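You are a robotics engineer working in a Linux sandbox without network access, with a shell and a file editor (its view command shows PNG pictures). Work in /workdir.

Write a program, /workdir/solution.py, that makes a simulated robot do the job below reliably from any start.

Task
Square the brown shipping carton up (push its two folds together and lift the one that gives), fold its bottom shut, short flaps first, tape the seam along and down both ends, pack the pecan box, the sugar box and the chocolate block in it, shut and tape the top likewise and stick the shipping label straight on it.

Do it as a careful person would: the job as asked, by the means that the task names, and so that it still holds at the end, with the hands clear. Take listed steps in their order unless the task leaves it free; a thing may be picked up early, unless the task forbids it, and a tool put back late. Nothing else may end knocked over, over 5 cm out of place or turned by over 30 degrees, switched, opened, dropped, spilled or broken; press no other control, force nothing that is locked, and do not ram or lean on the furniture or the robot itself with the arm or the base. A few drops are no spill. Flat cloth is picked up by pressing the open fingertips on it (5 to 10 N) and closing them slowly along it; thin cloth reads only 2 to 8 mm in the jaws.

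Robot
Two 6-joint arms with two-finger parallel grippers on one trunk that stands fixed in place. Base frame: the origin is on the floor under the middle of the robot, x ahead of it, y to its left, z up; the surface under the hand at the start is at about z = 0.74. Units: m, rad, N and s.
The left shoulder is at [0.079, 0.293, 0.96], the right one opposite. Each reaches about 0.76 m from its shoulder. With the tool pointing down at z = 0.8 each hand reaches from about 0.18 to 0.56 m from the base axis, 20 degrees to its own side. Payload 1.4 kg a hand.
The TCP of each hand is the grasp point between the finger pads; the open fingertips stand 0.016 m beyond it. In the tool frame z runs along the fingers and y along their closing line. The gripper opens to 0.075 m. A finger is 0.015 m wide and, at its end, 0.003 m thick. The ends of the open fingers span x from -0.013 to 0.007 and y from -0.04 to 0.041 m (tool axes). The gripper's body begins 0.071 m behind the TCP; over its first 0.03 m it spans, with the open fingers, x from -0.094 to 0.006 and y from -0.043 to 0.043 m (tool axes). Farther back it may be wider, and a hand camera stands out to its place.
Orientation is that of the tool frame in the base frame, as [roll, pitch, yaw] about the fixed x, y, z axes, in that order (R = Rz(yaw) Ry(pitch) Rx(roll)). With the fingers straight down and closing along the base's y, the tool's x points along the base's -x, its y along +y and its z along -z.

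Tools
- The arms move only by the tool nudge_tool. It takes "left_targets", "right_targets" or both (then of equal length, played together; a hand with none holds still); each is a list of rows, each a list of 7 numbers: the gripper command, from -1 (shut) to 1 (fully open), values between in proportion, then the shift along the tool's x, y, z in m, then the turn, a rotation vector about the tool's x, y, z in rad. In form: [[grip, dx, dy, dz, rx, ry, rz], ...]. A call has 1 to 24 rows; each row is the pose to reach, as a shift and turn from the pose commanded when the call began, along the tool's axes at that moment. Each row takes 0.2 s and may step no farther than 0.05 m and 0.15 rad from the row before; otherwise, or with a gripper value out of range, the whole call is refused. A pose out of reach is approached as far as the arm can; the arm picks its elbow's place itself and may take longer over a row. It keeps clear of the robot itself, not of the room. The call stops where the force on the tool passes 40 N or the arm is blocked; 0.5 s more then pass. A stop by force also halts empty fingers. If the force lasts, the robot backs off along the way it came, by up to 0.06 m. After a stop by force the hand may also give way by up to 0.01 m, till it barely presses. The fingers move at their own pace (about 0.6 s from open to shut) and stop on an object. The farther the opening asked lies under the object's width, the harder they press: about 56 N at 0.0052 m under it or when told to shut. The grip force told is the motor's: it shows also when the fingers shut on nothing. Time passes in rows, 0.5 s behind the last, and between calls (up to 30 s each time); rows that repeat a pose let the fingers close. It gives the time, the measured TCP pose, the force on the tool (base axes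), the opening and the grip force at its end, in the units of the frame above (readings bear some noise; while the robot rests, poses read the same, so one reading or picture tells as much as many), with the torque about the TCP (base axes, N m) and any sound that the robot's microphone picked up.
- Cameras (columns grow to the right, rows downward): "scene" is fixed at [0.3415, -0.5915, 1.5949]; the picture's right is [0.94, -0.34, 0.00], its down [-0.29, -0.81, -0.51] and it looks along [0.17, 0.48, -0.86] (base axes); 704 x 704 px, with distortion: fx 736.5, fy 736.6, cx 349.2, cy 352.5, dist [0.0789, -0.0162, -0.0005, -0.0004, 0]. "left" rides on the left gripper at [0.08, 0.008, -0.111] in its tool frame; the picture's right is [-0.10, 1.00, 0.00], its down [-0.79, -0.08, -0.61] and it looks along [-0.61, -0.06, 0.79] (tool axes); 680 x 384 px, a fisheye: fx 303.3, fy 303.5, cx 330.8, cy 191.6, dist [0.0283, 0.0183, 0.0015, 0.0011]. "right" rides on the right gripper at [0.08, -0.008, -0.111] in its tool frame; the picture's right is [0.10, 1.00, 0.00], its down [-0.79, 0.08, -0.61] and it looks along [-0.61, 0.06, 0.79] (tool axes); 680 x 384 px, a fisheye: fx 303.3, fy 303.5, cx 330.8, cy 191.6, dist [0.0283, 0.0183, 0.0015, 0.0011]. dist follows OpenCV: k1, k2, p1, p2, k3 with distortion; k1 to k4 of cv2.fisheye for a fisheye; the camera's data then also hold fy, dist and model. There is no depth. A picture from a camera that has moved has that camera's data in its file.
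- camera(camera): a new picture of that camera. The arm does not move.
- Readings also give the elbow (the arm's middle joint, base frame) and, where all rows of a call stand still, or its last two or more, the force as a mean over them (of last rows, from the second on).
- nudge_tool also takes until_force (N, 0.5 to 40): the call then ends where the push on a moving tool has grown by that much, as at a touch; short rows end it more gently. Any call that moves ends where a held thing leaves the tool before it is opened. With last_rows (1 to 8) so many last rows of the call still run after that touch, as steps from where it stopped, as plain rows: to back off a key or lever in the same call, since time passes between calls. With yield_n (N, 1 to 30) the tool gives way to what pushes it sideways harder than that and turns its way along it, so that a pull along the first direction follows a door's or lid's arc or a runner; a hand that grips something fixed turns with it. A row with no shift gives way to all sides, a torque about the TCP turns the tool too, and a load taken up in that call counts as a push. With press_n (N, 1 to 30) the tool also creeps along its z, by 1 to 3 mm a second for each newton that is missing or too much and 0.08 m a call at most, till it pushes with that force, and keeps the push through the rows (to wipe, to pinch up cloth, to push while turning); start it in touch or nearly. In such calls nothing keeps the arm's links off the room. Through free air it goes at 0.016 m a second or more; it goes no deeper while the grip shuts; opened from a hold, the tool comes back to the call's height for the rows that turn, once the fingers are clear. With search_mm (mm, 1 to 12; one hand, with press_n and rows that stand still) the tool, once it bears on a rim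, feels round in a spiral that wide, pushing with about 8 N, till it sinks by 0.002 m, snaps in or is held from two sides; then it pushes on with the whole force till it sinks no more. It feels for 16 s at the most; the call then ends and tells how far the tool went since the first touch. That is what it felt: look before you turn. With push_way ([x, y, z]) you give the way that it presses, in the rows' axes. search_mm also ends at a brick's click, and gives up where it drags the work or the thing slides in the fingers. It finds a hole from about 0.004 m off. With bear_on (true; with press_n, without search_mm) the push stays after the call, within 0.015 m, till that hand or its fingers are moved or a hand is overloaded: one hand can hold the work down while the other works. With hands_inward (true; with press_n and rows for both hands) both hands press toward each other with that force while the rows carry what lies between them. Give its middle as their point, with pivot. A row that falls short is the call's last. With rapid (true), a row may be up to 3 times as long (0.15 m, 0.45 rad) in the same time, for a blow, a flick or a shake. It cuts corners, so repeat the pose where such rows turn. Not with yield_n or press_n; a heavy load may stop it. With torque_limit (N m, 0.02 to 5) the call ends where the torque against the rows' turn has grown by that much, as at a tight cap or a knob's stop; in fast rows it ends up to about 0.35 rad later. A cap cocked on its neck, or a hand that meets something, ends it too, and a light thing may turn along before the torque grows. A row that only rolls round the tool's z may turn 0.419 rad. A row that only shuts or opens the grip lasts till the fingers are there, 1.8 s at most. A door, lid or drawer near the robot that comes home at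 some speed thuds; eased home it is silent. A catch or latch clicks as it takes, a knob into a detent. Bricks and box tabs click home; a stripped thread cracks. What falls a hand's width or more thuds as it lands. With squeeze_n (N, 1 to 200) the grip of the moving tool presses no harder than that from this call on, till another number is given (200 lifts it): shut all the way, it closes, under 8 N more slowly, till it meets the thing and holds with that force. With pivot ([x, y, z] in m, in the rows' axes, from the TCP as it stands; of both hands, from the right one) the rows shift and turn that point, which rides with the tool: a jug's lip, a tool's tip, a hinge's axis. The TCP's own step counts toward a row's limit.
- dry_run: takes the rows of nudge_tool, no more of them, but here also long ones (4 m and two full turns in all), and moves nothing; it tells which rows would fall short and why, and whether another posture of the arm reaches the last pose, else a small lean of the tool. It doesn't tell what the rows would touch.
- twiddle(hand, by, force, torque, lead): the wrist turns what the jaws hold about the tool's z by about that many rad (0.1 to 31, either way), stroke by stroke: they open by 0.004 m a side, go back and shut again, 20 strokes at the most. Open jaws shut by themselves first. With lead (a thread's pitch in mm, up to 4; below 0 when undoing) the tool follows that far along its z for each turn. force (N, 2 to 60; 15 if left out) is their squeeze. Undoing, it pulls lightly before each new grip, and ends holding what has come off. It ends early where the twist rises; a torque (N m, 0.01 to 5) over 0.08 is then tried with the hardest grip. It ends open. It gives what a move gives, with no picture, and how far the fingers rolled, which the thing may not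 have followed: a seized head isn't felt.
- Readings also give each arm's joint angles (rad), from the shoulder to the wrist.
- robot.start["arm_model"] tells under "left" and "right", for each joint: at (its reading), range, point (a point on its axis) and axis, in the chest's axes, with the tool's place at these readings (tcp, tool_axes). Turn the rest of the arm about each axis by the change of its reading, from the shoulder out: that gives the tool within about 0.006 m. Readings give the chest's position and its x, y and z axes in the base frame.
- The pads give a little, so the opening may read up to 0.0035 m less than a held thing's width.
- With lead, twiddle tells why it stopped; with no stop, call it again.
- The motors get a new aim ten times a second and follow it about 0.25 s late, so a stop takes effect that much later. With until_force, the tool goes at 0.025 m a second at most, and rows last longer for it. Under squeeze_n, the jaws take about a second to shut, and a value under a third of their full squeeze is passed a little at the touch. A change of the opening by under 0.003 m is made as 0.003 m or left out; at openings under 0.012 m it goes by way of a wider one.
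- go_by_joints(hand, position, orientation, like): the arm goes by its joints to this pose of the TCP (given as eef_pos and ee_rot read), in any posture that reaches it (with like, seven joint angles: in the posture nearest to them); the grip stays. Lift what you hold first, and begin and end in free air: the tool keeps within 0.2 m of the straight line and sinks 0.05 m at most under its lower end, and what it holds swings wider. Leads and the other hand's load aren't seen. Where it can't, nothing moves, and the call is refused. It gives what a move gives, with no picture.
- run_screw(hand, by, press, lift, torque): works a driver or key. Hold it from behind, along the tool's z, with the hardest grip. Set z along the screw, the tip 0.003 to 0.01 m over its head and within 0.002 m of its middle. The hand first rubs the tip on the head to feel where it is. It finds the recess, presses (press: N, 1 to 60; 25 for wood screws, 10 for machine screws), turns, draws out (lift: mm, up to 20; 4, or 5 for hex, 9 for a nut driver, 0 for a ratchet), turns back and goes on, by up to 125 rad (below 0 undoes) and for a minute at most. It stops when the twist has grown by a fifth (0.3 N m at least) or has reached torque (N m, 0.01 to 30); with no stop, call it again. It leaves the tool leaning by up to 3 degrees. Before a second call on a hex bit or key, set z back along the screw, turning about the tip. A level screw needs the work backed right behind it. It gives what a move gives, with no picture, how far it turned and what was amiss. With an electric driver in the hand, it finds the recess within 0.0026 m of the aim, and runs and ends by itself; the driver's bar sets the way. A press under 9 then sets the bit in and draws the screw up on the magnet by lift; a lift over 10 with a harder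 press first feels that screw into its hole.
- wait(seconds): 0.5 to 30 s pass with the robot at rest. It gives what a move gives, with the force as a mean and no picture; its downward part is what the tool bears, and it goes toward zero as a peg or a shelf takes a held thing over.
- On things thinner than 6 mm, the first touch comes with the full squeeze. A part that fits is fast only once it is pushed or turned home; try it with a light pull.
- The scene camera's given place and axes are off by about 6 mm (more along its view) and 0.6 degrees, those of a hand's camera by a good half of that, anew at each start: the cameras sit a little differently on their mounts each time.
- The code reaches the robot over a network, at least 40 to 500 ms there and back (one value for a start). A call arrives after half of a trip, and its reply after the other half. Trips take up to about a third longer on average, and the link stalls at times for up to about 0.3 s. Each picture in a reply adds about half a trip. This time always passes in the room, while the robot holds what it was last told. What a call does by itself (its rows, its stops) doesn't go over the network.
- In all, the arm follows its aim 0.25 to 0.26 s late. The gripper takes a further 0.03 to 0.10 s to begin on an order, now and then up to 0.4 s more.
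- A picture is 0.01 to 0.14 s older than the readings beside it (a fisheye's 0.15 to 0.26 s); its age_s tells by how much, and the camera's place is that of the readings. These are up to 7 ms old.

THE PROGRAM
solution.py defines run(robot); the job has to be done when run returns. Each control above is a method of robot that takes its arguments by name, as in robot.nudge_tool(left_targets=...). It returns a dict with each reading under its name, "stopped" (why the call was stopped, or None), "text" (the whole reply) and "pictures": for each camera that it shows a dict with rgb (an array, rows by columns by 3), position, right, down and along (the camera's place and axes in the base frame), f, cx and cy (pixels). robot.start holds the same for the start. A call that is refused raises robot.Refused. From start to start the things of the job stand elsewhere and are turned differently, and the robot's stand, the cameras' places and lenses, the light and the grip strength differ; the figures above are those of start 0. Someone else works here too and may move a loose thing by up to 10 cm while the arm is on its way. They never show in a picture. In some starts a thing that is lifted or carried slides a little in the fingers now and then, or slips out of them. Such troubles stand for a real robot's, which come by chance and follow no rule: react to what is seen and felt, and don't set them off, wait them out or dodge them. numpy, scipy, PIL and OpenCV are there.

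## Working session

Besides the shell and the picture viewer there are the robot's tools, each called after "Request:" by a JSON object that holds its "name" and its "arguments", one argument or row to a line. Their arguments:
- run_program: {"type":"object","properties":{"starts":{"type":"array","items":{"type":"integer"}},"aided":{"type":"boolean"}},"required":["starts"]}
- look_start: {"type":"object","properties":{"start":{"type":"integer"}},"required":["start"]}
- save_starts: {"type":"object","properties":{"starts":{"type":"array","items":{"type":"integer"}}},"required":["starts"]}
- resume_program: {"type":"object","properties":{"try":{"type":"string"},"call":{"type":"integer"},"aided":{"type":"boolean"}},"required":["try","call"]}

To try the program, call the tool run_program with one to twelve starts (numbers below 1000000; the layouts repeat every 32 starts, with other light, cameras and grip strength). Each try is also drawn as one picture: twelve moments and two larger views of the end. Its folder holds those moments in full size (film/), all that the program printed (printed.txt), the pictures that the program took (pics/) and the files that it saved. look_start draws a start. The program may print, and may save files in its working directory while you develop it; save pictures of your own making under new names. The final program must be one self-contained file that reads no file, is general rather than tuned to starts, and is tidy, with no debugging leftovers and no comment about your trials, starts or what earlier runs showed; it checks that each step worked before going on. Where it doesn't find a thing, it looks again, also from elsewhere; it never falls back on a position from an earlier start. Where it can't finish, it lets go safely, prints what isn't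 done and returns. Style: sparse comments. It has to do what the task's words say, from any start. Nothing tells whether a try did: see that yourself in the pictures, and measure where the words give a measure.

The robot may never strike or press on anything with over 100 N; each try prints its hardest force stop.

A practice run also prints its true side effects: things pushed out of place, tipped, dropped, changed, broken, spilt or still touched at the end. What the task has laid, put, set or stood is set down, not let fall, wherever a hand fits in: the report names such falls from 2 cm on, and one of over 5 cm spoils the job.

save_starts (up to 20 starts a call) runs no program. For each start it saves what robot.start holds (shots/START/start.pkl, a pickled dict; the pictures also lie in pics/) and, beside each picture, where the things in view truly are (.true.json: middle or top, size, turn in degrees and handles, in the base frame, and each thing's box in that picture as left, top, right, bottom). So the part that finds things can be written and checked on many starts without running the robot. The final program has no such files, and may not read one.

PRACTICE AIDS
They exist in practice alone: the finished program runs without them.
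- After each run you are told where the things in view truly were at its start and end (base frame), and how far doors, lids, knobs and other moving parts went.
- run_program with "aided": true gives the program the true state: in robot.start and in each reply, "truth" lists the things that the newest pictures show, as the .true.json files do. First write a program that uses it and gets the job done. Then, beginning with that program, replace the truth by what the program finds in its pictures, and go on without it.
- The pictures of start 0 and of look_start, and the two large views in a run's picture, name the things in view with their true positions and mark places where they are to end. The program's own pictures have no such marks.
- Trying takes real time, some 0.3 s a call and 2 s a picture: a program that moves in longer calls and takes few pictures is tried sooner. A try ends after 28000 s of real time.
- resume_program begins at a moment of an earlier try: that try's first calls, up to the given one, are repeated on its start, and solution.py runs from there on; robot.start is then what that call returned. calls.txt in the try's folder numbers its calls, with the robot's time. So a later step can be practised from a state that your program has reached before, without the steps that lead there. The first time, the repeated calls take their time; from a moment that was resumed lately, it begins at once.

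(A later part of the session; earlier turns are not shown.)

```bash
cd /workdir; cat src/g_tape.py src/h_pack.py src/x_job.py
```

```text
# ---------------------------------------------------------------- taping

END, RIM = LENGTH / 2 + CARD + 0.012, 0.0135
GUN = gun()


def gun_grip(flipped, lean, along):
    """The tool's pose on the handle, in the gun's frame."""
    return vec(along, -0.017, 0.001), frame(vec(sin(lean), 0, -cos(lean)), X if flipped else -X)


TURNING_GRIP, TAPING_GRIP = gun_grip(False, 20, -0.065), gun_grip(True, 10, -0.05)


def holding(grip, g, G, force=np.zeros(3), weight=GUN_WEIGHT):
    """The command that holds the gun at (g, G) while its roller pushes with this force."""
    return loaded('right', g + G @ grip[0], G @ grip[1], (g + G @ ROLLER, force), (g + G @ GUN_MIDDLE, weight * Z))


def over_table(grip, place, up=0.0, weight=0.0):
    return holding(grip, vec(*place[:2], GUN_HEIGHT + up), Rz(place[2]), weight=weight)


def about_roll(a, b, t):
    """A place of the gun between two others, on a way that keeps its roll on a line."""
    ra, rb, yaw = vec(*a[:2], 0) + Rz(a[2]) @ ROLL, vec(*b[:2], 0) + Rz(b[2]) @ ROLL, a[2] + wrap(b[2] - a[2]) * t
    return ra + (rb - ra) * t - Rz(yaw) @ ROLL + yaw * Z


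def gun_axes(k, tilt):
    return frame(-k.v, -k.u * cos(tilt) - Z * sin(tilt))


def carried(grip, B):
    return np.column_stack([(B[:, :3] - grip[0]) @ grip[1], B[:, 3]])


GUN_BALLS = np.vstack([balls([-0.145, -0.017, 0], [-0.03, -0.017, 0], 7, 0.02), balls([0.08, -0.02, 0], ROLLER, 3, 0.028),
                       [[*(ROLL + Rz(a) @ X * 0.03), 0.029] for a in range(0, 360, 45)]])


class Stroke:
    """Steers the gun's roller in the carton's frame, and learns on the way how the arm falls short."""

    def __init__(self, body, k, grip):
        self.body, self.k, self.grip, self.shift, self.spin = body, k, grip, np.zeros(3), np.zeros(3)

    def pose(self, u, z, tilt, along=0.0, up=0.0):
        G = rotv(self.spin) @ gun_axes(self.k, tilt)
        return holding(self.grip, self.k.at(*(vec(0, u, z) + self.shift)) - G @ ROLLER, G, along * self.k.u + up * Z)

    def to(self, u, z, tilt, along=0.0, up=0.0, free=(1, 1, 1)):
        """Goes there, pushing along the seam and upward; free tells in which directions nothing bears on the roller."""
        self.body.go('right', self.pose(u, z, tilt, along, up), step=0.012, turn=0.06)
        p, R = self.body.pose('right')
        G = R @ self.grip[1].T
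        at = self.k.R.T @ (p + G @ (ROLLER - self.grip[0]) - self.k.at(0, 0, 0))
        self.shift = np.clip(self.shift + 0.5 * (vec(0, u, z) - at) * free, -0.015, 0.015)
        self.spin = np.clip(self.spin + 0.5 * logr(gun_axes(self.k, tilt) @ G.T), -0.05, 0.05)
        self.body.log_stroke(self, (u, z, tilt, along, up), at, p - G @ self.grip[0], G)  # DEV
        return at


class Taper(Folder):
    """Works the tape gun."""

    def gun_rest(self, now):
        """Where the gun can be laid down and taken up in the taping grip."""
        P = lattice(KINDS['tape gun'].solid, 0.02)
        others, work = self.boxes('table', 'tape gun'), [box([0.44, -0.01, TABLE], [0.32, 0.32, 0.2])]
        roll = vec(*self.home[:2], 0) + Rz(self.home[2]) @ ROLL

        def gap(boxes, place):
            return distance(boxes, P @ Rz(place[2]).T + vec(*place[:2], 0)).min()

        def worth(place):
            way = [about_roll(now, place, t) for t in (0.25, 0.5, 0.75, 1)]
            poses = [over_table(TAPING_GRIP, place, up) for up in (0, 0.08)] + [over_table(TURNING_GRIP, place, up) for up in (0, 0.06)]
            return min(0.015, self.ease('right', poses, ('table', 'tape gun'), 0.05), *(gap(others, p) + 0.005 for p in way))

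        options = [(0.03 * norm(p - roll) + 0.0001 * abs(yaw - 75), p - Rz(yaw) @ ROLL + yaw * Z)
                   for p in near(roll, roll, 0.12, 0.03) for yaw in (60, 75, 90)]
        best, most = None, -np.inf
        for cost, place in sorted(((cost - 0.1 * min(0, gap(work, p)), p) for cost, p in options), key=lambda o: o[0]):
            if 0.015 - cost > most and (value := worth(place) - cost) > most:
                best, most = place, value
        self.say('gun rest', now, best, most)  # DEV
        return best

    def close_in(self, h, name, grasp, opening, width, squeeze_n):
        """Looks once more from just over a thing, and grips it at grasp(place); False if it was not there."""
        place = self.places[name]
        self.travel(h, back(grasp(place), 0.06), opening)
        seen = self.match(name, [self.shoot(h)], place)
        if seen is None or norm((seen - place) * (1, 1, 0.001)) > 0.02:
            return False
        self.settle(h, back(grasp(seen), 0.05))
        self.go(h, (grasp(seen)[0] + self.aim(h)[0] - back(grasp(seen), 0.05)[0], grasp(seen)[1]))
        self.jaws(h, 0, squeeze_n=squeeze_n)
        self.peek('gripped %s %.4f' % (name, self.width(h)), h)  # DEV
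        if abs(self.width(h) + 0.001 - width) < 0.005:
            return True
        self.withdraw(h, 0.06, opening)
        return False

    def grip_gun(self, grip):
        return self.close_in('right', 'tape gun', partial(over_table, grip), 0.056, 0.022, 200)

    def can_grip(self, grip, place):
        return self.ease('right', [over_table(grip, place, up) for up in (0, 0.06)], ('table', 'tape gun'), 0.05)

    def let_gun_go(self, grip, place):
        self.go('right', over_table(grip, place, 0.004, GUN_WEIGHT), over_table(grip, place, -0.002), step=0.01)
        self.load['right'] = EMPTY
        self.note('tape gun', place)
        self.withdraw('right', 0.07, 0.056)

    def shift_gun(self, goal):
        """Takes the gun to another place on the table, just clear of it."""
        now = self.places['tape gun']
        grip = max((TURNING_GRIP, TAPING_GRIP), key=lambda grip: self.can_grip(grip, now))
        if self.grip_gun(grip):
            way = [about_roll(self.places['tape gun'], goal, t) for t in between(0, 1, 9)]
            way = way[:1] + list(itertools.takewhile(lambda p: margin('right', [over_table(grip, p, 0.01)]) > 0.05, way[1:]))
            self.go('right', *(over_table(grip, p, 0.008, GUN_WEIGHT) for p in way))
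            self.let_gun_go(grip, way[-1])

    def lose(self, h):
        self.load[h] = EMPTY
        self.jaws(h, 0.06)

    def take_gun(self, pose):
        """Picks the gun up, brings it to pose(grip), and gives the grip in which it is found to sit."""
        for _ in range(8):
            place = self.find('tape gun', ['right'])
            try:
                if self.can_grip(TAPING_GRIP, place) < 0.005:
                    self.shift_gun(self.gun_rest(place))
                elif self.grip_gun(TAPING_GRIP):
                    self.rest = self.places['tape gun']
                    del self.world['tape gun']
                    self.load['right'] = carried(TAPING_GRIP, GUN_BALLS)
                    self.go('right', over_table(TAPING_GRIP, self.rest, 0.08, GUN_WEIGHT))
                    self.travel('right', pose(TAPING_GRIP))
                    grip = self.gun_in_hand(TAPING_GRIP)
                    if norm(logr(grip[1] @ TAPING_GRIP[1].T)) < rad(12):
                        return grip
                    self.lay_gun(grip)
            except Slipped:
                self.lose('right')
        raise Trouble('the tape gun cannot be picked up')

    def gun_in_hand(self, grip):
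        p, R = self.pose('right')

        def slid(v):
            return grip[0] + vec(v[0], v[1], v[2]), Ry(v[3]) @ grip[1]

        def shape(v):
            G = R @ slid(v)[1].T
            return {colour: placed(boxes, p - G @ slid(v)[0], G) for colour, boxes in GUN.edges.items()}

        values, share, length = fit([self.shoot('right')], shape, np.zeros(4), vec(0.008, 0.001, 0.003, 4), reach=(30, 20, 10, 5, 3), step=0.008)
        self.say('in hand', values, share, length)  # DEV
        return slid(values) if share > 0.4 else grip

    def lay_gun(self, grip):
        try:
            self.travel('right', over_table(grip, self.rest, 0.06, GUN_WEIGHT))
            self.let_gun_go(grip, self.rest)
        except Slipped:
            self.lose('right')

    def tape(self):
        """Runs a strip up the far end, along the seam and down the near end, and cuts it."""
        k, wall, top = self.carton, (1, 0, 1), (1, 1, 0)
        grip = self.take_gun(lambda grip: Stroke(self, k, grip).pose(-END - 0.025, 0.02, 85))
        self.go('left', span(k, 0, 0.03, 15))
        self.heard, stroke = '', Stroke(self, k, grip)
        for u, z in ((-END - 0.025, 0.02), (-END - 0.02, -0.05), (-END - 0.015, -0.05)):
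            stroke.to(u, z, 85)
        for z, force, up in ((-0.05, 2, 0), (-0.05, 6, 0), (-0.03, 6, 0.7), (-0.012, 6, 0.7), (-0.005, 1, 0.7)):
            stroke.to(-END, z, 85, force, up, wall)
            if force == 6 and not up: self.peek_gun(k)  # DEV
        stroke.to(-END, RIM + 0.009, 85, 0.3, 0.7, (1, 0, 0))
        if stroke.to(-0.103, RIM + 0.006, 85, 0.7, 0.5)[1] < -0.11:
            stroke.to(-0.1, RIM + 0.012, 85, 0.7, 0.5)
        for u, force in ((-0.103, 2), (-0.103, 6), (-0.09, 6)):
            stroke.to(u, RIM, 85, 0.6, -force, top)
        self.go('left', span(k, 0, 0.04, 0, 0.015))
        self.go('left', span(k, 0.05, 0.06, 0, 0.03), opening=0)
        self.go('left', *(shove(k, 'left', 90, 0.025, force, off, u=0.02, tilt=40) for force, off in ((0, 0.02), (15, 0))))
        for u in between(-0.07, 0.1, 6):
            stroke.to(u, RIM, np.interp(u, [-0.095, 0.1], [80, 42]), 0.7, -6, top)
        self.peek_gun(k)  # DEV
        stroke.to(0.11, RIM, 40, 0.7, -1, top)
        stroke.to(END + 0.01, RIM, 40, 0.7, -0.3, (1, 0, 0))
        stroke.to(END + 0.008, -0.012, 40, 0.5, -0.7)
        for z, force in ((-0.012, 2), (-0.012, 6), (-0.03, 6), (-0.05, 6)):
            stroke.to(END, z, 40, -force, -0.6, wall)
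        self.peek_gun(k)  # DEV
        for tilt in range(45, 71, 5):
            stroke.to(END - 0.004, -0.05, tilt, -4, -0.5, wall)
            if 'snap' in self.heard:
                break
        for u, z in ((END + 0.02, -0.05), (END + 0.04, -0.04), (END + 0.04, 0.05)):
            stroke.to(u, z, tilt)
        self.lay_gun(grip)
        self.go('left', shove(k, 'left', 90, 0.025, 0, 0.05, u=0.02, tilt=40))

    def seal(self):
        far_side = lattice([box([0, -0.2, self.carton.at(0, 0, 0.055)[2]], [0.06, 0.12, 0.11])], 0.03)
        self.swivel(self.carton_spot(SEAM_PLACE, far_side))
        self.checkpoint('swivelled')  # DEV
        self.fold_long()
        self.checkpoint('held')  # DEV
        self.tape()
        self.see_carton(self.carton, flaps=(1, 1, 10, 10))
        if min(self.carton.upper[2:]) < 75:
            raise Trouble('the tape does not hold the flaps')
        self.expect(self.carton._replace(upper=SHUT))

    def return_gun(self):
        for _ in range(6):
            place = self.find('tape gun', ['right'])
            if norm(place[:2] - self.home[:2]) < 0.02 and abs(wrap(place[2] - self.home[2])) < 12:
                return
            try:
                self.shift_gun(self.home)
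            except Slipped:
                self.lose('right')
        raise Trouble('the tape gun is not back in its place')


# ---------------------------------------------------------------- packing

class Stowage(NamedTuple):
    """Which hand packs a thing, where in the carton, and how it holds and leans it."""
    hand: str
    v: float
    u: float
    along: float
    tilt: float
    lean: float


STOWAGE = {'pecan box': Stowage('left', 0.05, 0.012, -0.03, 12, 14),
           'sugar box': Stowage('right', -0.025, 0.052, 0.018, 20, 0),
           'chocolate block': Stowage('left', -0.025, -0.054, 0.02, 20, 0)}


def goods_grip(name):
    """The tool's pose in the frame of the thing, whose x points to the camera's side."""
    s = STOWAGE[name]
    return vec(s.along, 0, GOODS[name][2] / 2 - 0.004), frame(vec(-sin(s.tilt), 0, -cos(s.tilt)), X)


def goods_grasp(name, place, up=0.0):
    (p, R), G = goods_grip(name), Rz(place[2])
    return vec(*place[:2], TABLE + GOODS[name][2] / 2 + up) + G @ p, G @ R


def stow(k, name, up, weight=0.0):
    """The command that holds a thing this high over its place in the carton."""
    s, size, (p, R) = STOWAGE[name], GOODS[name], goods_grip(name)
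    extra = ramp(up, 0.08, 0.19) * (22 - s.tilt)
    lean = s.lean or 8 * ramp(up, 0.12, 0.2)
    G = k.R @ Ry(-lean) @ Rz(90 * SIDE[s.hand]) @ Ry(extra)
    c = k.at(s.v * (1 - 0.5 * ramp(up, 0.02, 0.1)), s.u - SIDE[s.hand] * 0.001 * extra, 0)
    c[2] = TABLE + 2 * CARD + size[2] / 2 + size[1] / 2 * sin(lean) + up
    return loaded(s.hand, c + G @ p, G @ R, (c, weight * Z))


class Packer(Taper):
    """Puts the goods into the carton."""

    def grasp_for(self, name, place):
        """How much room the better of the two grips on a thing has, and the thing's place for that grip."""
        h, size = STOWAGE[name].hand, GOODS[name]
        rim = lattice(stood([box([0, 0, FEEDER_TOP], size * (1, 1, 0))], place), 0.02)
        overhead = distance(self.world['label'], rim).min() - 0.008
        return max(((min(overhead, self.ease(h, [back(goods_grasp(name, p), d) for d in (0, 0.03, 0.06)] + [goods_grasp(name, p, 0.07)],
                                             (name, 'table'), size[1] + 0.016) - 0.005), p)
                    for p in (place, place + 180 * Z)), key=lambda option: option[0])

    def drag_free(self, name, place):
        """Slides a thing under a fingertip, roughly along its length, to where it can be gripped."""
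        h, others = STOWAGE[name].hand, self.boxes(name, 'table')
        P = lattice(stood(KINDS[name].solid, place), 0.02)

        def worth(shift):
            gaps = [distance(others, P + t * shift).min() + 0.012 - 0.008 * t for t in (0.3, 0.6, 1)]
            edge = place[0] + shift[0] - min(0.36, self.nearest)
            return min(0.012, edge, *gaps, self.grasp_for(name, place + shift)[0]) - 0.02 * norm(shift)

        shift = max((Rz(place[2] + turn + half) @ X * far for turn in (-35, -15, 0, 15, 35) for half in (0, 180) for far in (0.03, 0.05, 0.07, 0.1)), key=worth)
        start = vec(*place[:2], TABLE + GOODS[name][2])

        def way(R):
            return [touch(h, start + 0.04 * Z, R), touch(h, start, R, -7 * Z), touch(h, start + shift, R, 3 * unit(shift) - 7 * Z),
                    touch(h, start + shift, R), touch(h, start + shift + 0.04 * Z, R)]

        poses = max((way(Rz(yaw) @ Ry(-pitch) @ DOWN) for yaw in range(-120, 121, 30) for pitch in (0, 15, 30)),
                    key=lambda poses: self.ease(h, poses, (name, 'table'), 0))
        self.say('drag', name, shift, worth(shift), self.ease(h, poses, (name, 'table'), 0))  # DEV
        self.travel(h, poses[0], 0)
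        if self.match(name, [self.shoot(h)], place) is not None and norm(self.places[name][:2] - place[:2]) < 0.015:
            self.go(h, *poses[1:], step=0.01)
            self.note(name, place + shift)

    def fetch(self, name):
        """Brings a thing over the carton."""
        h, size = STOWAGE[name].hand, GOODS[name]
        for attempt in range(8):
            room, self.places[name] = self.grasp_for(name, self.find(name, [h]))
            self.say('fetch', name, room, self.places[name])  # DEV
            if room < -0.002 * attempt:
                self.drag_free(name, self.places[name])
            elif self.close_in(h, name, partial(goods_grasp, name), size[1] + 0.018, size[1], 40):
                del self.world[name]
                self.load[h] = carried(goods_grip(name), balls(X * (0.02 - size[0] / 2), X * (size[0] / 2 - 0.02), 4, 0.034))
                try:
                    self.go(h, goods_grasp(name, self.places[name], 0.07))
                    return self.travel(h, stow(self.carton, name, 0.21, 2))
                except Slipped:
                    self.lose(h)
        raise Trouble(f'the {name} cannot be picked up')

    def pack(self, name):
        h, size = STOWAGE[name].hand, GOODS[name]
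        self.swivel(self.carton_spot(TUCK_PLACE))
        self.fetch(name)
        k = self.carton
        self.go(h, *(stow(k, name, up, 2) for up in between(0.19, 0.02, 8)), step=0.02)
        self.go(h, stow(k, name, -0.006), step=0.008)
        self.say('down', self.pose(h)[0] - stow(k, name, 0)[0])  # DEV
        self.peek('down', h)  # DEV
        self.go(h, self.pose(h))
        self.jaws(h, size[1] + 0.008)
        self.load[h], (p, R) = EMPTY, self.pose(h)
        self.go(h, (p + 0.03 * k.R @ Ry(-STOWAGE[name].lean) @ Z, R), *(stow(k, name, up) for up in (0.1, 0.15, 0.19)), step=0.02)
        self.peek('out', h)  # DEV
        self.see_carton(k)


# ---------------------------------------------------------------- the job

class Job(Packer):

    def survey(self):
        self.calibrate()
        self.home = self.places['tape gun']
        self.nearest = min(self.places[name][0] for name in GOODS)

    def steps(self):
        return [('find the things', self.survey),
                ('square the carton up', self.square),
                ('stand it bottom up', self.stand_up),
                ("fold the bottom's short flaps", self.fold_short),
                ('shut and tape the bottom', self.seal),
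                ('turn the carton over', self.turn_over),
                *((f'pack the {name}', partial(self.pack, name)) for name in GOODS),
                ("fold the top's short flaps", self.fold_short),
                ('shut and tape the top', self.seal),
                ('put the tape gun back', self.return_gun)]

    def let_go(self):
        for h in SIDE:
            with suppress(Trouble):
                self.load[h] = EMPTY
                self.withdraw(h, 0.06, max(self.opening[h], self.width(h) + 0.015) if self.width(h) > 0.001 else 0)

    def work(self):
        steps = self.steps()
        for i, (name, step) in enumerate(steps):
            if self.skip(i): continue  # DEV
            for attempt in range(3):
                try:
                    step()
                    break
                except Trouble as trouble:
                    print(f'{name}: {trouble}')
                    self.failed(name, trouble)  # DEV
                    self.let_go()
            else:
                print('Not done:', '; '.join(name for name, _ in steps[i:]))
                return


def run(robot):
    return develop(robot)  # DEV
    Job(robot).work()
```

```bash
cd /workdir; cat dev/build.py dev/hooks.py dev/lib.py dev/mont.py
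```

```text
"""build.py final | [last=N] [peek=1,2] [loud=1,2] [strict=0] [from=RUN:ck] [body=file] [tail=N]"""
import sys,glob,base64
src=''.join(open(f).read() for f in sorted(glob.glob('/workdir/src/[a-x]_*.py')))
if sys.argv[1:]==['final']:
    src=''.join(l for l in src.splitlines(True) if not l.rstrip().endswith('# DEV'))
else:
    o=dict(a.split('=') for a in sys.argv[1:]); st=''
    if 'from' in o:
        run,ck=o['from'].split(':'); st=base64.b64encode(open(glob.glob(f'/workdir/runs/{run}*')[0]+f'/ck_{ck}.pkl','rb').read()).decode()
        import pickle; print('resume',glob.glob(f'/workdir/runs/{run}*')[0],'call',pickle.loads(base64.b64decode(st))['calls'])
    src+=open('/workdir/dev/hooks.py').read()
    src+=f"\nSTATE={st!r}\nLAST={o.get('last',99)}\nSTRICT={o.get('strict',1)}\nTAIL={o.get('tail',1500)}\nPEEK=lambda i:i in [{o.get('peek','')}]\nLOUD=lambda i:i in [{o.get('loud',o.get('peek',''))}]\nBODY=None\n"
    if 'body' in o: src+=open(f"/workdir/dev/{o['body']}.py").read()
compile(src,'s','exec'); open('/workdir/solution.py','w').write(src)


import base64, pickle, time, traceback
np.set_printoptions(precision=3, suppress=True, linewidth=200)
OUT = []


class Done(Exception): pass


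class Spy:
    def __init__(s, robot): s.robot, s.start, s.n, s.truth, s.Refused = robot, robot.start, 0, {}, robot.Refused
    def __getattr__(s, name):
        def call(**kw):
            r = getattr(s.robot, name)(**kw); s.n += 1
            if name == 'camera': s.truth = {t['name'].replace('brown shipping carton', 'c'): t for t in r.get('truth') or []}
            return r
        return call


def true_carton(T):
    walls = [n for n in T if n.endswith('wall')]
    if not walls: return None
    h = -unit(T[walls[0]]['axis']); a = None
    for n, t in T.items():
        if 'flap' not in n: continue
        s = n.split(); ax = np.array(t['axis']) * (1 if s[2] == 'top' else -1)
        if s[1] in ('front', 'back'): a = ax * (1 if s[1] == 'back' else -1); break
        a = np.cross(ax * (1 if s[1] == 'left' else -1), h) * -1
    if a is None: return None
    a = unit(a - h * (a @ h)); w = np.cross(h, a)
    th = T[walls[0]]['now'] if 'back' not in walls[0] else 180 - T[walls[0]]['now']
    off = {'left': 0.11175 * a, 'right': -0.11175 * a, 'back': 0.08175 * (-cos(th) * a + sin(th) * w)}
    c = np.mean([np.array(T[n]['centre']) - off[n.split()[1]] for n in walls], 0)
    return c, np.column_stack([a, w, h]), th, {''.join(x[0] for x in n.split()[1:3]): round(t['now']) for n, t in sorted(T.items()) if 'flap' in n}


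def mm(v): return '(' + ' '.join('%d' % round(x * 1e3) for x in v) + ')'
def xyy(p): return '(%d %d %d)' % (round(p[0] * 1e3), round(p[1] * 1e3), round(p[2]))


class Dev(Job):
    pending = None
    def say(s, *a, quiet=False):
        line = ' '.join(str(np.round(x, 3)) if isinstance(x, (np.ndarray, float)) else str(x) for x in a)
        print('#%d' % s.robot.n, line)
        if not quiet and LOUD(s.stage): OUT.append(line)
    def shoot(s, name):
        v = super().shoot(name); s.seen.update(s.robot.truth)
        s.shots.append(dict(n=s.robot.n, name=name, read=v.read, hands=v.hands, told=v.told, f=v.f, c=v.c, k=v.k, fisheye=v.fisheye, grey=v.grey, truth=s.robot.truth, stage=s.stage))
        return v
    def move(s, *a, **kw):
        s.seen = {}
        return super().move(*a, **kw)
    def truth_line(s):
        k = true_carton(s.seen)
        if k is None: return 'unseen'
        c, K, th, fl = k
        tilt = deg(np.arccos(np.abs(K[2]).max()))
        return 'c%s y%d th%d%s %s' % (mm(c), wrap(heading(K[:, 0]) - 90 if abs(K[2, 0]) < 0.7 else heading(K[:, 1]), 180), th, ' tilt%d' % tilt if tilt > 2 else '', ' '.join('%s%d' % x for x in fl.items() if abs(x[1]) > 2))
    def peek(s, tag, cam=None):
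        hands = ' '.join('%s%s F%s' % (h[0], mm(s.tip(h)), s.push(h, s.tip(h)).round().astype(int)) for h in SIDE)
        if not PEEK(s.stage): return s.say(tag, hands, quiet=True)
        for c in [cam] if cam else ('scene', 'left', 'right'):
            if cam or true_carton(s.seen) is None: s.shoot(c)
        things = ' '.join('%s%s y%d t%d' % (n[:3], mm(t['centre']), t['yaw'], t['tilt']) for n, t in s.seen.items() if n in GOODS and cam)
        s.say(tag, s.truth_line(), things); s.say('   ', hands, quiet=True)
    def peek_gun(s, k):
        if not PEEK(s.stage): return
        for c in ('scene', 'left', 'right'):
            s.shoot(c); t = s.seen.get('red tape gun'); K = true_carton(s.seen)
            if t and K: break
        else: return
        u = K[1][:, 0] * np.sign(K[1][:, 0] @ k.u); k = k._replace(c=K[0], R=frame(Z, cross(u, Z)))
        g = vec(*t['centre']); d = vec(*t['handles'][0]) - g
        beta = deg(np.arctan2(d[2], d @ k.u) + np.arctan2(0.017, 0.0935)); side = deg(np.arcsin(d @ k.v / 0.095))
        r = g + gun_axes(k, beta) @ ROLLER - k.at(0, 0, 0) - k.v * sin(side) * 0.14
        s.say('roller true', mm(k.R.T @ r), 'b%d s%d' % (beta, side), 'est', mm(s.last_at), s.truth_line())
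    def log_stroke(s, st, want, at, g, G):
        s.last_at = at
        s.say('stroke', np.array(want), 'e', mm(at - vec(0, *want[:2])), 'F', (st.k.R.T @ s.push('right', g + G @ ROLLER, (g + G @ GUN_MIDDLE, GUN_WEIGHT * Z))).round(1), s.reply.get('heard') or '', quiet=True)
    def log_match(s, name, guess, place, share, length):
        T, e = {**s.first, **s.seen}, ''
        t = T.get({'tape gun': 'red tape gun', 'label': 'shipping label', 'flat carton': 'c back wall'}.get(name, name))
        if t:
            p = vec(*t['centre'][:2], t['yaw'] + 90 * (name == 'label'))
            if name == 'flat carton': yaw = heading(-vec(*t['axis'])); p = vec(*(vec(*t['centre']) + Rz(yaw) @ Y * 0.08)[:2], yaw)
            e = xyy(vec(*(place - p)[:2], wrap(place[2] - p[2], 180)))
        s.say('saw', name[:7], xyy(place), 'e' + e, '%.2f %.1f' % (share, length), quiet=share > 0.7 and name != 'flat carton')
    def log_carton(s, guess, k, share, length):
        s.say('saw k', xyy(k.place), 'sk%d' % k.skew, np.round(k.upper).astype(int), '%.2f %.1f' % (share, length), '|', s.truth_line())
    def checkpoint(s, tag):
        d = {k: v for k, v in s.__dict__.items() if k not in ('robot', 'reply', 'shots', 'seen', 'rig', 'carton')}
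        d.update(error=s.rig.error, grey=s.rig.grey, k=s.carton and tuple(s.carton), calls=s.robot.n)
        pickle.dump(d, open('ck_%s%s.pkl' % (s.stage, tag), 'wb'))
        print('CK %s%s call %d time %.0f real %.0f' % (s.stage, tag, s.robot.n, s.reply['time'], time.time() - s.t0))
    def skip(s, i):
        if i < s.stage: return True
        s.stage = i; s.checkpoint(''); OUT.append('[%d]' % i)
        if i > LAST: raise Done
    def failed(s, name, trouble):
        OUT.append('FAIL %s: %s' % (name, str(trouble)[:150])); print(traceback.format_exc()[-900:])
        if STRICT: s.shoot('scene'); raise Done


def develop(robot):
    job = Dev(Spy(robot)); job.shots, job.seen, job.stage = [], {}, 0
    job.first = {t['name'].replace('brown shipping carton', 'c'): t for t in robot.start.get('truth') or []}
    if STATE:
        d = pickle.loads(base64.b64decode(STATE)); job.rig.error, job.rig.grey, k = d.pop('error'), d.pop('grey'), d.pop('k')
        job.carton, job.robot.n = k and Carton(*k), d.pop('calls'); job.__dict__.update(d)
    job.t0 = time.time()
    try:
        BODY(job) if BODY else job.work()
    except Done: pass
    except Exception: OUT.append(traceback.format_exc()[-600:])
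    pickle.dump((job.shots, job.rig.error), open('shots.pkl', 'wb'))
    print(' ' * 3000 + '\n' + '\n'.join(OUT)[-TAIL:] + '\ncalls %d time %.0f real %.0f' % (job.robot.n, job.reply['time'], time.time() - job.t0))
import glob,pickle,json,time,sys
from PIL import Image
for f in sorted(glob.glob('/workdir/src/[a-x]_*.py')): exec(compile(open(f).read(),f,'exec'))
np.set_printoptions(precision=4, suppress=True, linewidth=200)
def rpy(r): return Rotation.from_euler('xyz', r).as_matrix()
def dataset(start,run='064'):
    data,st,T=pickle.load(open(f'/workdir/runs/{run}_start{start}/data.pkl','rb')); rig=Rig()
    return [View(c,p,{h:(vec(*r[h+'_eef_pos']),rpy(r[h+'_ee_rot'])) for h in SIDE},{h:hand_balls(r[h+'_width']) for h in SIDE},rig) for c,p,r in data],rig,T
def flat_true(T):
    w=T['c back wall']; yaw=heading(-vec(*w['axis'])); return vec(*(vec(*w['centre'])+Rz(yaw)@vec(0,0.08,0))[:2],yaw)
def draw(view,parts,cover=(),reach=6,gamma=0.8,im=None):
    im=np.clip(255*(view.rgb/255)**gamma,0,255).astype(np.uint8).copy() if im is None else im
    for colour,boxes in parts.items():
        keep,uv,n=outline(view,boxes,edge_marks(boxes,0.008),cover)
        if not len(keep): continue
        m=find_edges(view,colour,uv,n,reach)
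        for p,x in zip(uv,m): cv2.circle(im,tuple((p*4).round().astype(int).tolist()),5,(0,255,0) if abs(x)<2 else (255,0,255),-1,shift=2)
    return im
def save(ims,cols=1,w=None,path='/tmp/a.png'):
    if w: ims=[cv2.resize(i,(w,int(w*i.shape[0]/i.shape[1])),interpolation=cv2.INTER_AREA) for i in ims]
    rows=[ims[i:i+cols] for i in range(0,len(ims),cols)]; w=max(i.shape[1] for i in ims)
    W=np.zeros((sum(max(i.shape[0] for i in r) for r in rows),w*cols,3),np.uint8); y=0
    for r in rows:
        for k,i in enumerate(r): W[y:y+i.shape[0],k*w:k*w+i.shape[1]]=i if i.ndim==3 else i[...,None]
        y+=max(i.shape[0] for i in r)
    Image.fromarray(W).save(path)
def layout(s):
    T={}
    for c in ('scene','left','right'):
        for t in json.load(open(f'/workdir/shots/{s}/pics/000_{c}.true.json'))['things']: T[t['name'].replace('brown shipping carton','c')]=t
    return T
def places(T):
    out={}
    for n,t in T.items():
        if n in GOODS: out[n]=vec(*t['centre'][:2],t['yaw'])
        if n=='red tape gun': out['tape gun']=vec(*t['centre'][:2],t['yaw'])
        if n=='shipping label': out['label']=vec(*t['centre'][:2],wrap(t['yaw']+90))
        if n=='c back wall': out['flat carton']=flat_true(T)
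    return out
import sys,glob,os
from PIL import Image, ImageDraw
# usage: mont.py run cols width pattern...   (pattern: glob within pics/, optional @x0,y0,x1,y1 crop)
run=sys.argv[1]; cols=int(sys.argv[2]); w=int(sys.argv[3])
d=sorted(glob.glob('/workdir/runs/*'))[-1] if run=='last' else glob.glob(f'/workdir/runs/{run}*')[0]
ims=[]
for pat in sys.argv[4:]:
    crop=None
    if '@' in pat: pat,c=pat.split('@'); crop=tuple(map(int,c.split(',')))
    fs=sorted(glob.glob(f'{d}/{pat}' if '/' in pat else f'{d}/pics/{pat}.png'))
    for f in fs:
        if os.path.basename(f).startswith('000') and '000' not in pat: continue
        im=Image.open(f).convert('RGB')
        if crop: im=im.crop(crop)
        im=im.resize((w,int(w*im.height/im.width)),Image.LANCZOS)
        ImageDraw.Draw(im).text((3,3),os.path.basename(f)[:-4],fill=(255,255,0)); ims.append(im)
rows=[ims[i:i+cols] for i in range(0,len(ims),cols)]
W=Image.new('RGB',(w*cols,sum(max(i.height for i in r) for r in rows))); y=0
for r in rows:
    for k,i in enumerate(r): W.paste(i,(k*w,y))
    y+=max(i.height for i in r)
W.save('/tmp/a.png'); print(d,W.size,len(ims))
```

View /workdir/start0/pics/000_scene.png

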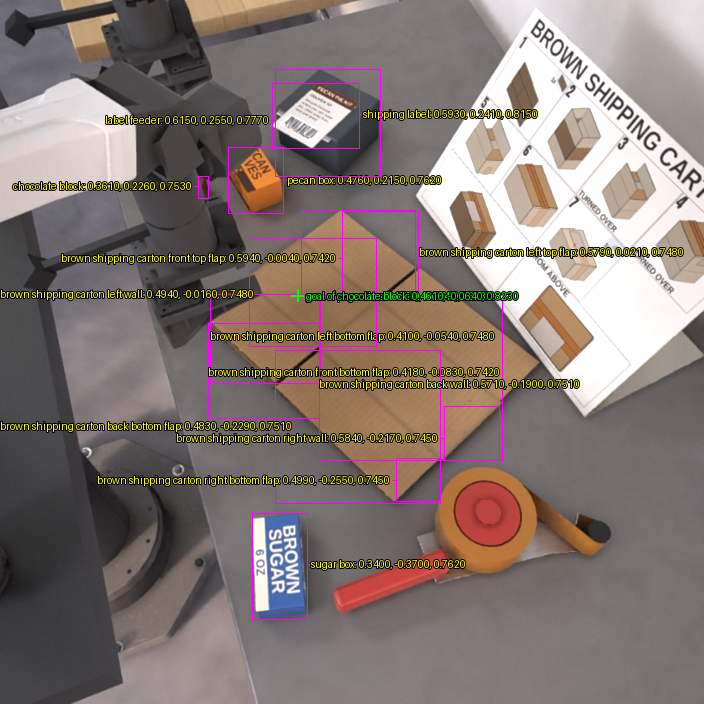

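```bash
cd /workdir; python3 dev/build.py last=2 peek=1,2 loud=0,1,2 tail=1800; ls shots | tr '\n' ' '
```

```text
0 1 10 11 12 13 14 15 16 17 18 19 2 20 21 22 23 24 25 26 27 28 29 3 30 31 4 5 6 7 8 9 
```

Request:
{"name": "run_program", "arguments": {
  "starts": [27,0,13],
  "aided": true
}}

```text
start 27: the program ran to its end; ended at 55 s after 39 calls; force stops 0; side effects: none; picture: runs/065_start27/film.png
truly, at the start (base frame, m): brown shipping carton middle [0.425, 0.1, 0.742], turned -90.0 degrees; pecan box middle [0.436, 0.316, 0.762], turned 87.0 degrees; brown shipping carton inside top [0.375, 0.1, 0.823], turned -90.0 degrees; sugar box middle [0.275, -0.273, 0.762], turned 75.0 degrees; chocolate block middle [0.29, 0.36, 0.753], turned -92.0 degrees; shipping label middle [0.518, 0.31, 0.815], turned -90.0 degrees; brown shipping carton back bottom flap middle [0.329, -0.06, 0.751], turned to 0.0 degrees (shut 90.0, open 0.0); brown shipping carton right bottom flap middle [0.333, -0.09, 0.745], turned to -0.0 degrees (shut 90.0, open 0.0); brown shipping carton left bottom flap middle [0.333, 0.13, 0.748], turned to 0.0 degrees (shut 90.0, open 0.0); brown shipping carton back wall middle [0.425, -0.06, 0.751], turned to 178.0 degrees (shut 90.0, open 0.0); brown shipping carton front bottom flap middle [0.329, 0.1, 0.742], turned to 0.0 degrees (shut 90.0, open 0.0); brown shipping carton left wall middle [0.425, 0.13, 0.748], turned to 2.0 degrees (shut 90.0, open 0.0); label feeder middle [0.544, 0.31, 0.777], turned -90.0 degrees; brown shipping carton right wall middle [0.425, -0.09, 0.745], turned to 2.0 degrees (shut 90.0, open 0.0); brown shipping carton left top flap middle [0.517, 0.13, 0.748], turned to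 0.0 degrees (shut 90.0, open 0.0); brown shipping carton back top flap middle [0.521, -0.06, 0.751], turned to 0.0 degrees (shut 90.0, open 0.0)
truly, at the end (base frame, m): brown shipping carton middle [0.425, 0.1, 0.742], turned -90.0 degrees; pecan box middle [0.436, 0.316, 0.762], turned 87.0 degrees; brown shipping carton inside top [0.375, 0.1, 0.823], turned -90.0 degrees; sugar box middle [0.275, -0.273, 0.762], turned 75.0 degrees; chocolate block middle [0.29, 0.36, 0.753], turned -92.0 degrees; shipping label middle [0.518, 0.31, 0.815], turned -90.0 degrees; brown shipping carton left bottom flap middle [0.333, 0.13, 0.748], turned to 0.0 degrees (shut 90.0, open 0.0); red tape gun middle [0.489, -0.316, 0.769], turned 10.0 degrees; brown shipping carton left wall middle [0.425, 0.13, 0.748], turned to 2.0 degrees (shut 90.0, open 0.0); brown shipping carton right bottom flap middle [0.333, -0.09, 0.745], turned to -0.0 degrees (shut 90.0, open 0.0); label feeder middle [0.544, 0.31, 0.777], turned -90.0 degrees; brown shipping carton front bottom flap middle [0.329, 0.1, 0.742], turned to 0.0 degrees (shut 90.0, open 0.0); brown shipping carton right wall middle [0.425, -0.09, 0.745], turned to 2.0 degrees (shut 90.0, open 0.0); brown shipping carton back bottom flap middle [0.329, -0.06, 0.751], turned to 0.0 degrees (shut 90.0, open 0.0); brown shipping carton back wall middle [0.425, -0.06, 0.751], turned to 178.0 degrees (shut 90.0, open 0.0); brown shipping carton left top flap middle [0.517, 0.13, 0.748], turned to 0.0 degrees (shut 90.0, open 0.0)
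truly, parts that move: brown shipping carton back bottom flap turns from 90 (shut) to 0 (open) degrees: 0 at the start, 0 to 0 on the way, 0 at the end; brown shipping carton right bottom flap turns from 90 (shut) to 0 (open) degrees: -0 at the start, -0 to -0 on the way, -0 at the end; brown shipping carton left bottom flap turns from 90 (shut) to 0 (open) degrees: 0 at the start, 0 to 0 on the way, 0 at the end; brown shipping carton back wall turns from 90 (shut) to 0 (open) degrees: 178 at the start, 178 to 178 on the way, 178 at the end; brown shipping carton front bottom flap turns from 90 (shut) to 0 (open) degrees: 0 at the start, 0 to 0 on the way, 0 at the end; brown shipping carton left wall turns from 90 (shut) to 0 (open) degrees: 2 at the start, 2 to 2 on the way, 2 at the end; brown shipping carton right wall turns from 90 (shut) to 0 (open) degrees: 2 at the start, 2 to 2 on the way, 2 at the end; brown shipping carton left top flap turns from 90 (shut) to 0 (open) degrees: 0 at the start, 0 to 0 on the way, 0 at the end
                                                                                                                                                                                                                                                                                                                                                                                                                                                                                                                                                                                                                                                                                                                                                                                                                                                                                                                                                                                                                                                                                                                                                                                                                                                                                                                                                                                                  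                                                                                                                                                                                                                                                                                                                                                                                                                                                                                                                                          
[0]
File "solution.py", line 1832, in develop
    BODY(job) if BODY else job.work()
                           ~~~~~~~~^^
  File "solution.py", line 1705, in work
    step()
    ~~~~^^
  File "solution.py", line 1677, in survey
    self.calibrate()
    ~~~~~~~~~~~~~~^^
  File "solution.py", line 904, in calibrate
    self.log_match('flat carton', guess, place, share, 0)  # DEV
    ~~~~~~~~~~~~~~^^^^^^^^^^^^^^^^^^^^^^^^^^^^^^^^^^^^^^^
  File "solution.py", line 1804, in log_match
    p = vec(*t['centre'][:2], t['yaw'] + 90 * (name == 'label'))
                              ~^^^^^^^
KeyError: 'yaw'

calls 39 time 54 real 101

start 0: the program ran to its end; ended at 53 s after 39 calls; force stops 0; side effects: none; picture: runs/065_start0/film.png
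truly, at the start (base frame, m): brown shipping carton middle [0.506, -0.044, 0.742], turned -66.0 degrees; pecan box middle [0.476, 0.215, 0.762], turned -82.0 degrees; brown shipping carton inside top [0.461, -0.064, 0.823], turned -66.0 degrees; sugar box middle [0.34, -0.37, 0.762], turned -104.0 degrees; chocolate block middle [0.361, 0.226, 0.753], turned -29.0 degrees; shipping label middle [0.593, 0.241, 0.815], turned -57.0 degrees; brown shipping carton left bottom flap middle [0.41, -0.054, 0.748], turned to 0.0 degrees (shut 90.0, open 0.0); brown shipping carton front bottom flap middle [0.418, -0.083, 0.742], turned to 0.0 degrees (shut 90.0, open 0.0); brown shipping carton back bottom flap middle [0.483, -0.229, 0.751], turned to 0.0 degrees (shut 90.0, open 0.0); brown shipping carton left wall middle [0.494, -0.016, 0.748], turned to 2.0 degrees (shut 90.0, open 0.0); brown shipping carton right bottom flap middle [0.499, -0.255, 0.745], turned to -0.0 degrees (shut 90.0, open 0.0); label feeder middle [0.615, 0.255, 0.777], turned -57.0 degrees; brown shipping carton back wall middle [0.571, -0.19, 0.751], turned to 178.0 degrees (shut 90.0, open 0.0); brown shipping carton left top flap middle [0.579, 0.021, 0.748], turned to 0.0 degrees (shut 90.0, open 0.0); brown shipping carton right wall middle [0.584, -0.217, 0.745], turned to 2.0 degrees (shut 90.0, open 0.0); brown shipping carton front top flap middle [0.594, -0.004, 0.742], turned to 0.0 degrees (shut 90.0, open 0.0)
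truly, at the end (base frame, m): brown shipping carton middle [0.506, -0.044, 0.742], turned -66.0 degrees; pecan box middle [0.476, 0.215, 0.762], turned -82.0 degrees; brown shipping carton inside top [0.461, -0.064, 0.823], turned -66.0 degrees; sugar box middle [0.34, -0.37, 0.762], turned -104.0 degrees; chocolate block middle [0.361, 0.226, 0.753], turned -29.0 degrees; shipping label middle [0.593, 0.241, 0.815], turned -57.0 degrees; brown shipping carton back bottom flap middle [0.483, -0.229, 0.751], turned to 0.0 degrees (shut 90.0, open 0.0); brown shipping carton right bottom flap middle [0.499, -0.255, 0.745], turned to -0.0 degrees (shut 90.0, open 0.0); brown shipping carton front bottom flap middle [0.418, -0.083, 0.742], turned to 0.0 degrees (shut 90.0, open 0.0); brown shipping carton left bottom flap middle [0.41, -0.054, 0.748], turned to 0.0 degrees (shut 90.0, open 0.0); brown shipping carton back wall middle [0.571, -0.19, 0.751], turned to 178.0 degrees (shut 90.0, open 0.0); red tape gun middle [0.539, -0.412, 0.769], turned 0.0 degrees; brown shipping carton right wall middle [0.584, -0.217, 0.745], turned to 2.0 degrees (shut 90.0, open 0.0); label feeder middle [0.615, 0.255, 0.777], turned -57.0 degrees; brown shipping carton left wall middle [0.494, -0.016, 0.748], turned to 2.0 degrees (shut 90.0, open 0.0); brown shipping carton back top flap middle [0.659, -0.151, 0.751], turned to 0.0 degrees (shut 90.0, open 0.0)
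truly, parts that move: brown shipping carton left bottom flap turns from 90 (shut) to 0 (open) degrees: 0 at the start, 0 to 0 on the way, 0 at the end; brown shipping carton front bottom flap turns from 90 (shut) to 0 (open) degrees: 0 at the start, 0 to 0 on the way, 0 at the end; brown shipping carton back bottom flap turns from 90 (shut) to 0 (open) degrees: 0 at the start, 0 to 0 on the way, 0 at the end; brown shipping carton left wall turns from 90 (shut) to 0 (open) degrees: 2 at the start, 2 to 2 on the way, 2 at the end; brown shipping carton right bottom flap turns from 90 (shut) to 0 (open) degrees: -0 at the start, -0 to -0 on the way, -0 at the end; brown shipping carton back wall turns from 90 (shut) to 0 (open) degrees: 178 at the start, 178 to 178 on the way, 178 at the end; brown shipping carton left top flap turns from 90 (shut) to 0 (open) degrees: 0 at the start, 0 to 0 on the way, 0 at the end; brown shipping carton right wall turns from 90 (shut) to 0 (open) degrees: 2 at the start, 2 to 2 on the way, 2 at the end
                                                                                                                                                                                                                                                                                                                                                                                                                                                                                                                                                                                                                                                                                                                                                                                                                                                                                                                                                                                                                                                                                                                                                                                                                                                                                                                                                                                                  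                                                                                                                                                                                                                                                                                                                                                                                                                                                                                                                                          
[0]
File "solution.py", line 1832, in develop
    BODY(job) if BODY else job.work()
                           ~~~~~~~~^^
  File "solution.py", line 1705, in work
    step()
    ~~~~^^
  File "solution.py", line 1677, in survey
    self.calibrate()
    ~~~~~~~~~~~~~~^^
  File "solution.py", line 904, in calibrate
    self.log_match('flat carton', guess, place, share, 0)  # DEV
    ~~~~~~~~~~~~~~^^^^^^^^^^^^^^^^^^^^^^^^^^^^^^^^^^^^^^^
  File "solution.py", line 1804, in log_match
    p = vec(*t['centre'][:2], t['yaw'] + 90 * (name == 'label'))
                              ~^^^^^^^
KeyError: 'yaw'

calls 39 time 53 real 100

start 13: the program ran to its end; ended at 65 s after 39 calls; force stops 0; side effects: none; picture: runs/065_start13/film.png
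truly, at the start (base frame, m): brown shipping carton middle [0.442, -0.057, 0.742], turned -105.0 degrees; pecan box middle [0.477, 0.201, 0.762], turned -85.0 degrees; brown shipping carton inside top [0.394, -0.044, 0.823], turned -105.0 degrees; sugar box middle [0.389, -0.401, 0.762], turned -75.0 degrees; chocolate block middle [0.381, 0.245, 0.753], turned 59.0 degrees; shipping label middle [0.593, 0.225, 0.815], turned -60.0 degrees; brown shipping carton back bottom flap middle [0.308, -0.186, 0.751], turned to 0.0 degrees (shut 90.0, open 0.0); brown shipping carton back wall middle [0.401, -0.211, 0.751], turned to 178.0 degrees (shut 90.0, open 0.0); brown shipping carton back top flap middle [0.494, -0.236, 0.751], turned to 0.0 degrees (shut 90.0, open 0.0); brown shipping carton front bottom flap middle [0.349, -0.032, 0.742], turned to 0.0 degrees (shut 90.0, open 0.0); brown shipping carton left bottom flap middle [0.361, -0.004, 0.748], turned to 0.0 degrees (shut 90.0, open 0.0); brown shipping carton left wall middle [0.45, -0.028, 0.748], turned to 2.0 degrees (shut 90.0, open 0.0); brown shipping carton front top flap middle [0.535, -0.082, 0.742], turned to 0.0 degrees (shut 90.0, open 0.0); brown shipping carton left top flap middle [0.539, -0.052, 0.748], turned to 0.0 degrees (shut 90.0, open 0.0); label feeder middle [0.615, 0.238, 0.777], turned -60.0 degrees; leaflet middle [0.756, -0.083, 0.873], turned -99.0 degrees
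truly, at the end (base frame, m): brown shipping carton middle [0.442, -0.057, 0.742], turned -105.0 degrees; pecan box middle [0.477, 0.201, 0.762], turned -85.0 degrees; brown shipping carton inside top [0.394, -0.044, 0.823], turned -105.0 degrees; sugar box middle [0.389, -0.401, 0.762], turned -75.0 degrees; chocolate block middle [0.381, 0.245, 0.753], turned 59.0 degrees; shipping label middle [0.593, 0.225, 0.815], turned -60.0 degrees; brown shipping carton right wall middle [0.393, -0.24, 0.745], turned to 2.0 degrees (shut 90.0, open 0.0); brown shipping carton back wall middle [0.401, -0.211, 0.751], turned to 178.0 degrees (shut 90.0, open 0.0); brown shipping carton right bottom flap middle [0.304, -0.216, 0.745], turned to -0.0 degrees (shut 90.0, open 0.0); brown shipping carton back bottom flap middle [0.308, -0.186, 0.751], turned to 0.0 degrees (shut 90.0, open 0.0); brown shipping carton right top flap middle [0.482, -0.264, 0.745], turned to -0.0 degrees (shut 90.0, open 0.0); brown shipping carton back top flap middle [0.494, -0.236, 0.751], turned to 0.0 degrees (shut 90.0, open 0.0); brown shipping carton front bottom flap middle [0.349, -0.032, 0.742], turned to 0.0 degrees (shut 90.0, open 0.0); label feeder middle [0.615, 0.238, 0.777], turned -60.0 degrees; brown shipping carton left wall middle [0.45, -0.028, 0.748], turned to 2.0 degrees (shut 90.0, open 0.0); brown shipping carton left bottom flap middle [0.361, -0.004, 0.748], turned to 0.0 degrees (shut 90.0, open 0.0)
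truly, parts that move: brown shipping carton back bottom flap turns from 90 (shut) to 0 (open) degrees: 0 at the start, 0 to 0 on the way, 0 at the end; brown shipping carton back wall turns from 90 (shut) to 0 (open) degrees: 178 at the start, 178 to 178 on the way, 178 at the end; brown shipping carton back top flap turns from 90 (shut) to 0 (open) degrees: 0 at the start, 0 to 0 on the way, 0 at the end; brown shipping carton front bottom flap turns from 90 (shut) to 0 (open) degrees: 0 at the start, 0 to 0 on the way, 0 at the end; brown shipping carton left bottom flap turns from 90 (shut) to 0 (open) degrees: 0 at the start, 0 to 0 on the way, 0 at the end; brown shipping carton left wall turns from 90 (shut) to 0 (open) degrees: 2 at the start, 2 to 2 on the way, 2 at the end; brown shipping carton front top flap turns from 90 (shut) to 0 (open) degrees: 0 at the start, 0 to 0 on the way, 0 at the end; brown shipping carton left top flap turns from 90 (shut) to 0 (open) degrees: 0 at the start, 0 to 0 on the way, 0 at the end
                                                                                                                                                                                                                                                                                                                                                                                                                                                                                                                                                                                                                                                                                                                                                                                                                                                                                                                                                                                                                                                                                                                                                                                                                                                                                                                                                                                                      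                                                                                                                                                                                                                                                                                                                                                                                                                                                                                                                                      
[0]
File "solution.py", line 1832, in develop
    BODY(job) if BODY else job.work()
                           ~~~~~~~~^^
  File "solution.py", line 1705, in work
    step()
    ~~~~^^
  File "solution.py", line 1677, in survey
    self.calibrate()
    ~~~~~~~~~~~~~~^^
  File "solution.py", line 904, in calibrate
    self.log_match('flat carton', guess, place, share, 0)  # DEV
    ~~~~~~~~~~~~~~^^^^^^^^^^^^^^^^^^^^^^^^^^^^^^^^^^^^^^^
  File "solution.py", line 1804, in log_match
    p = vec(*t['centre'][:2], t['yaw'] + 90 * (name == 'label'))
                              ~^^^^^^^
KeyError: 'yaw'

calls 39 time 65 real 113
```

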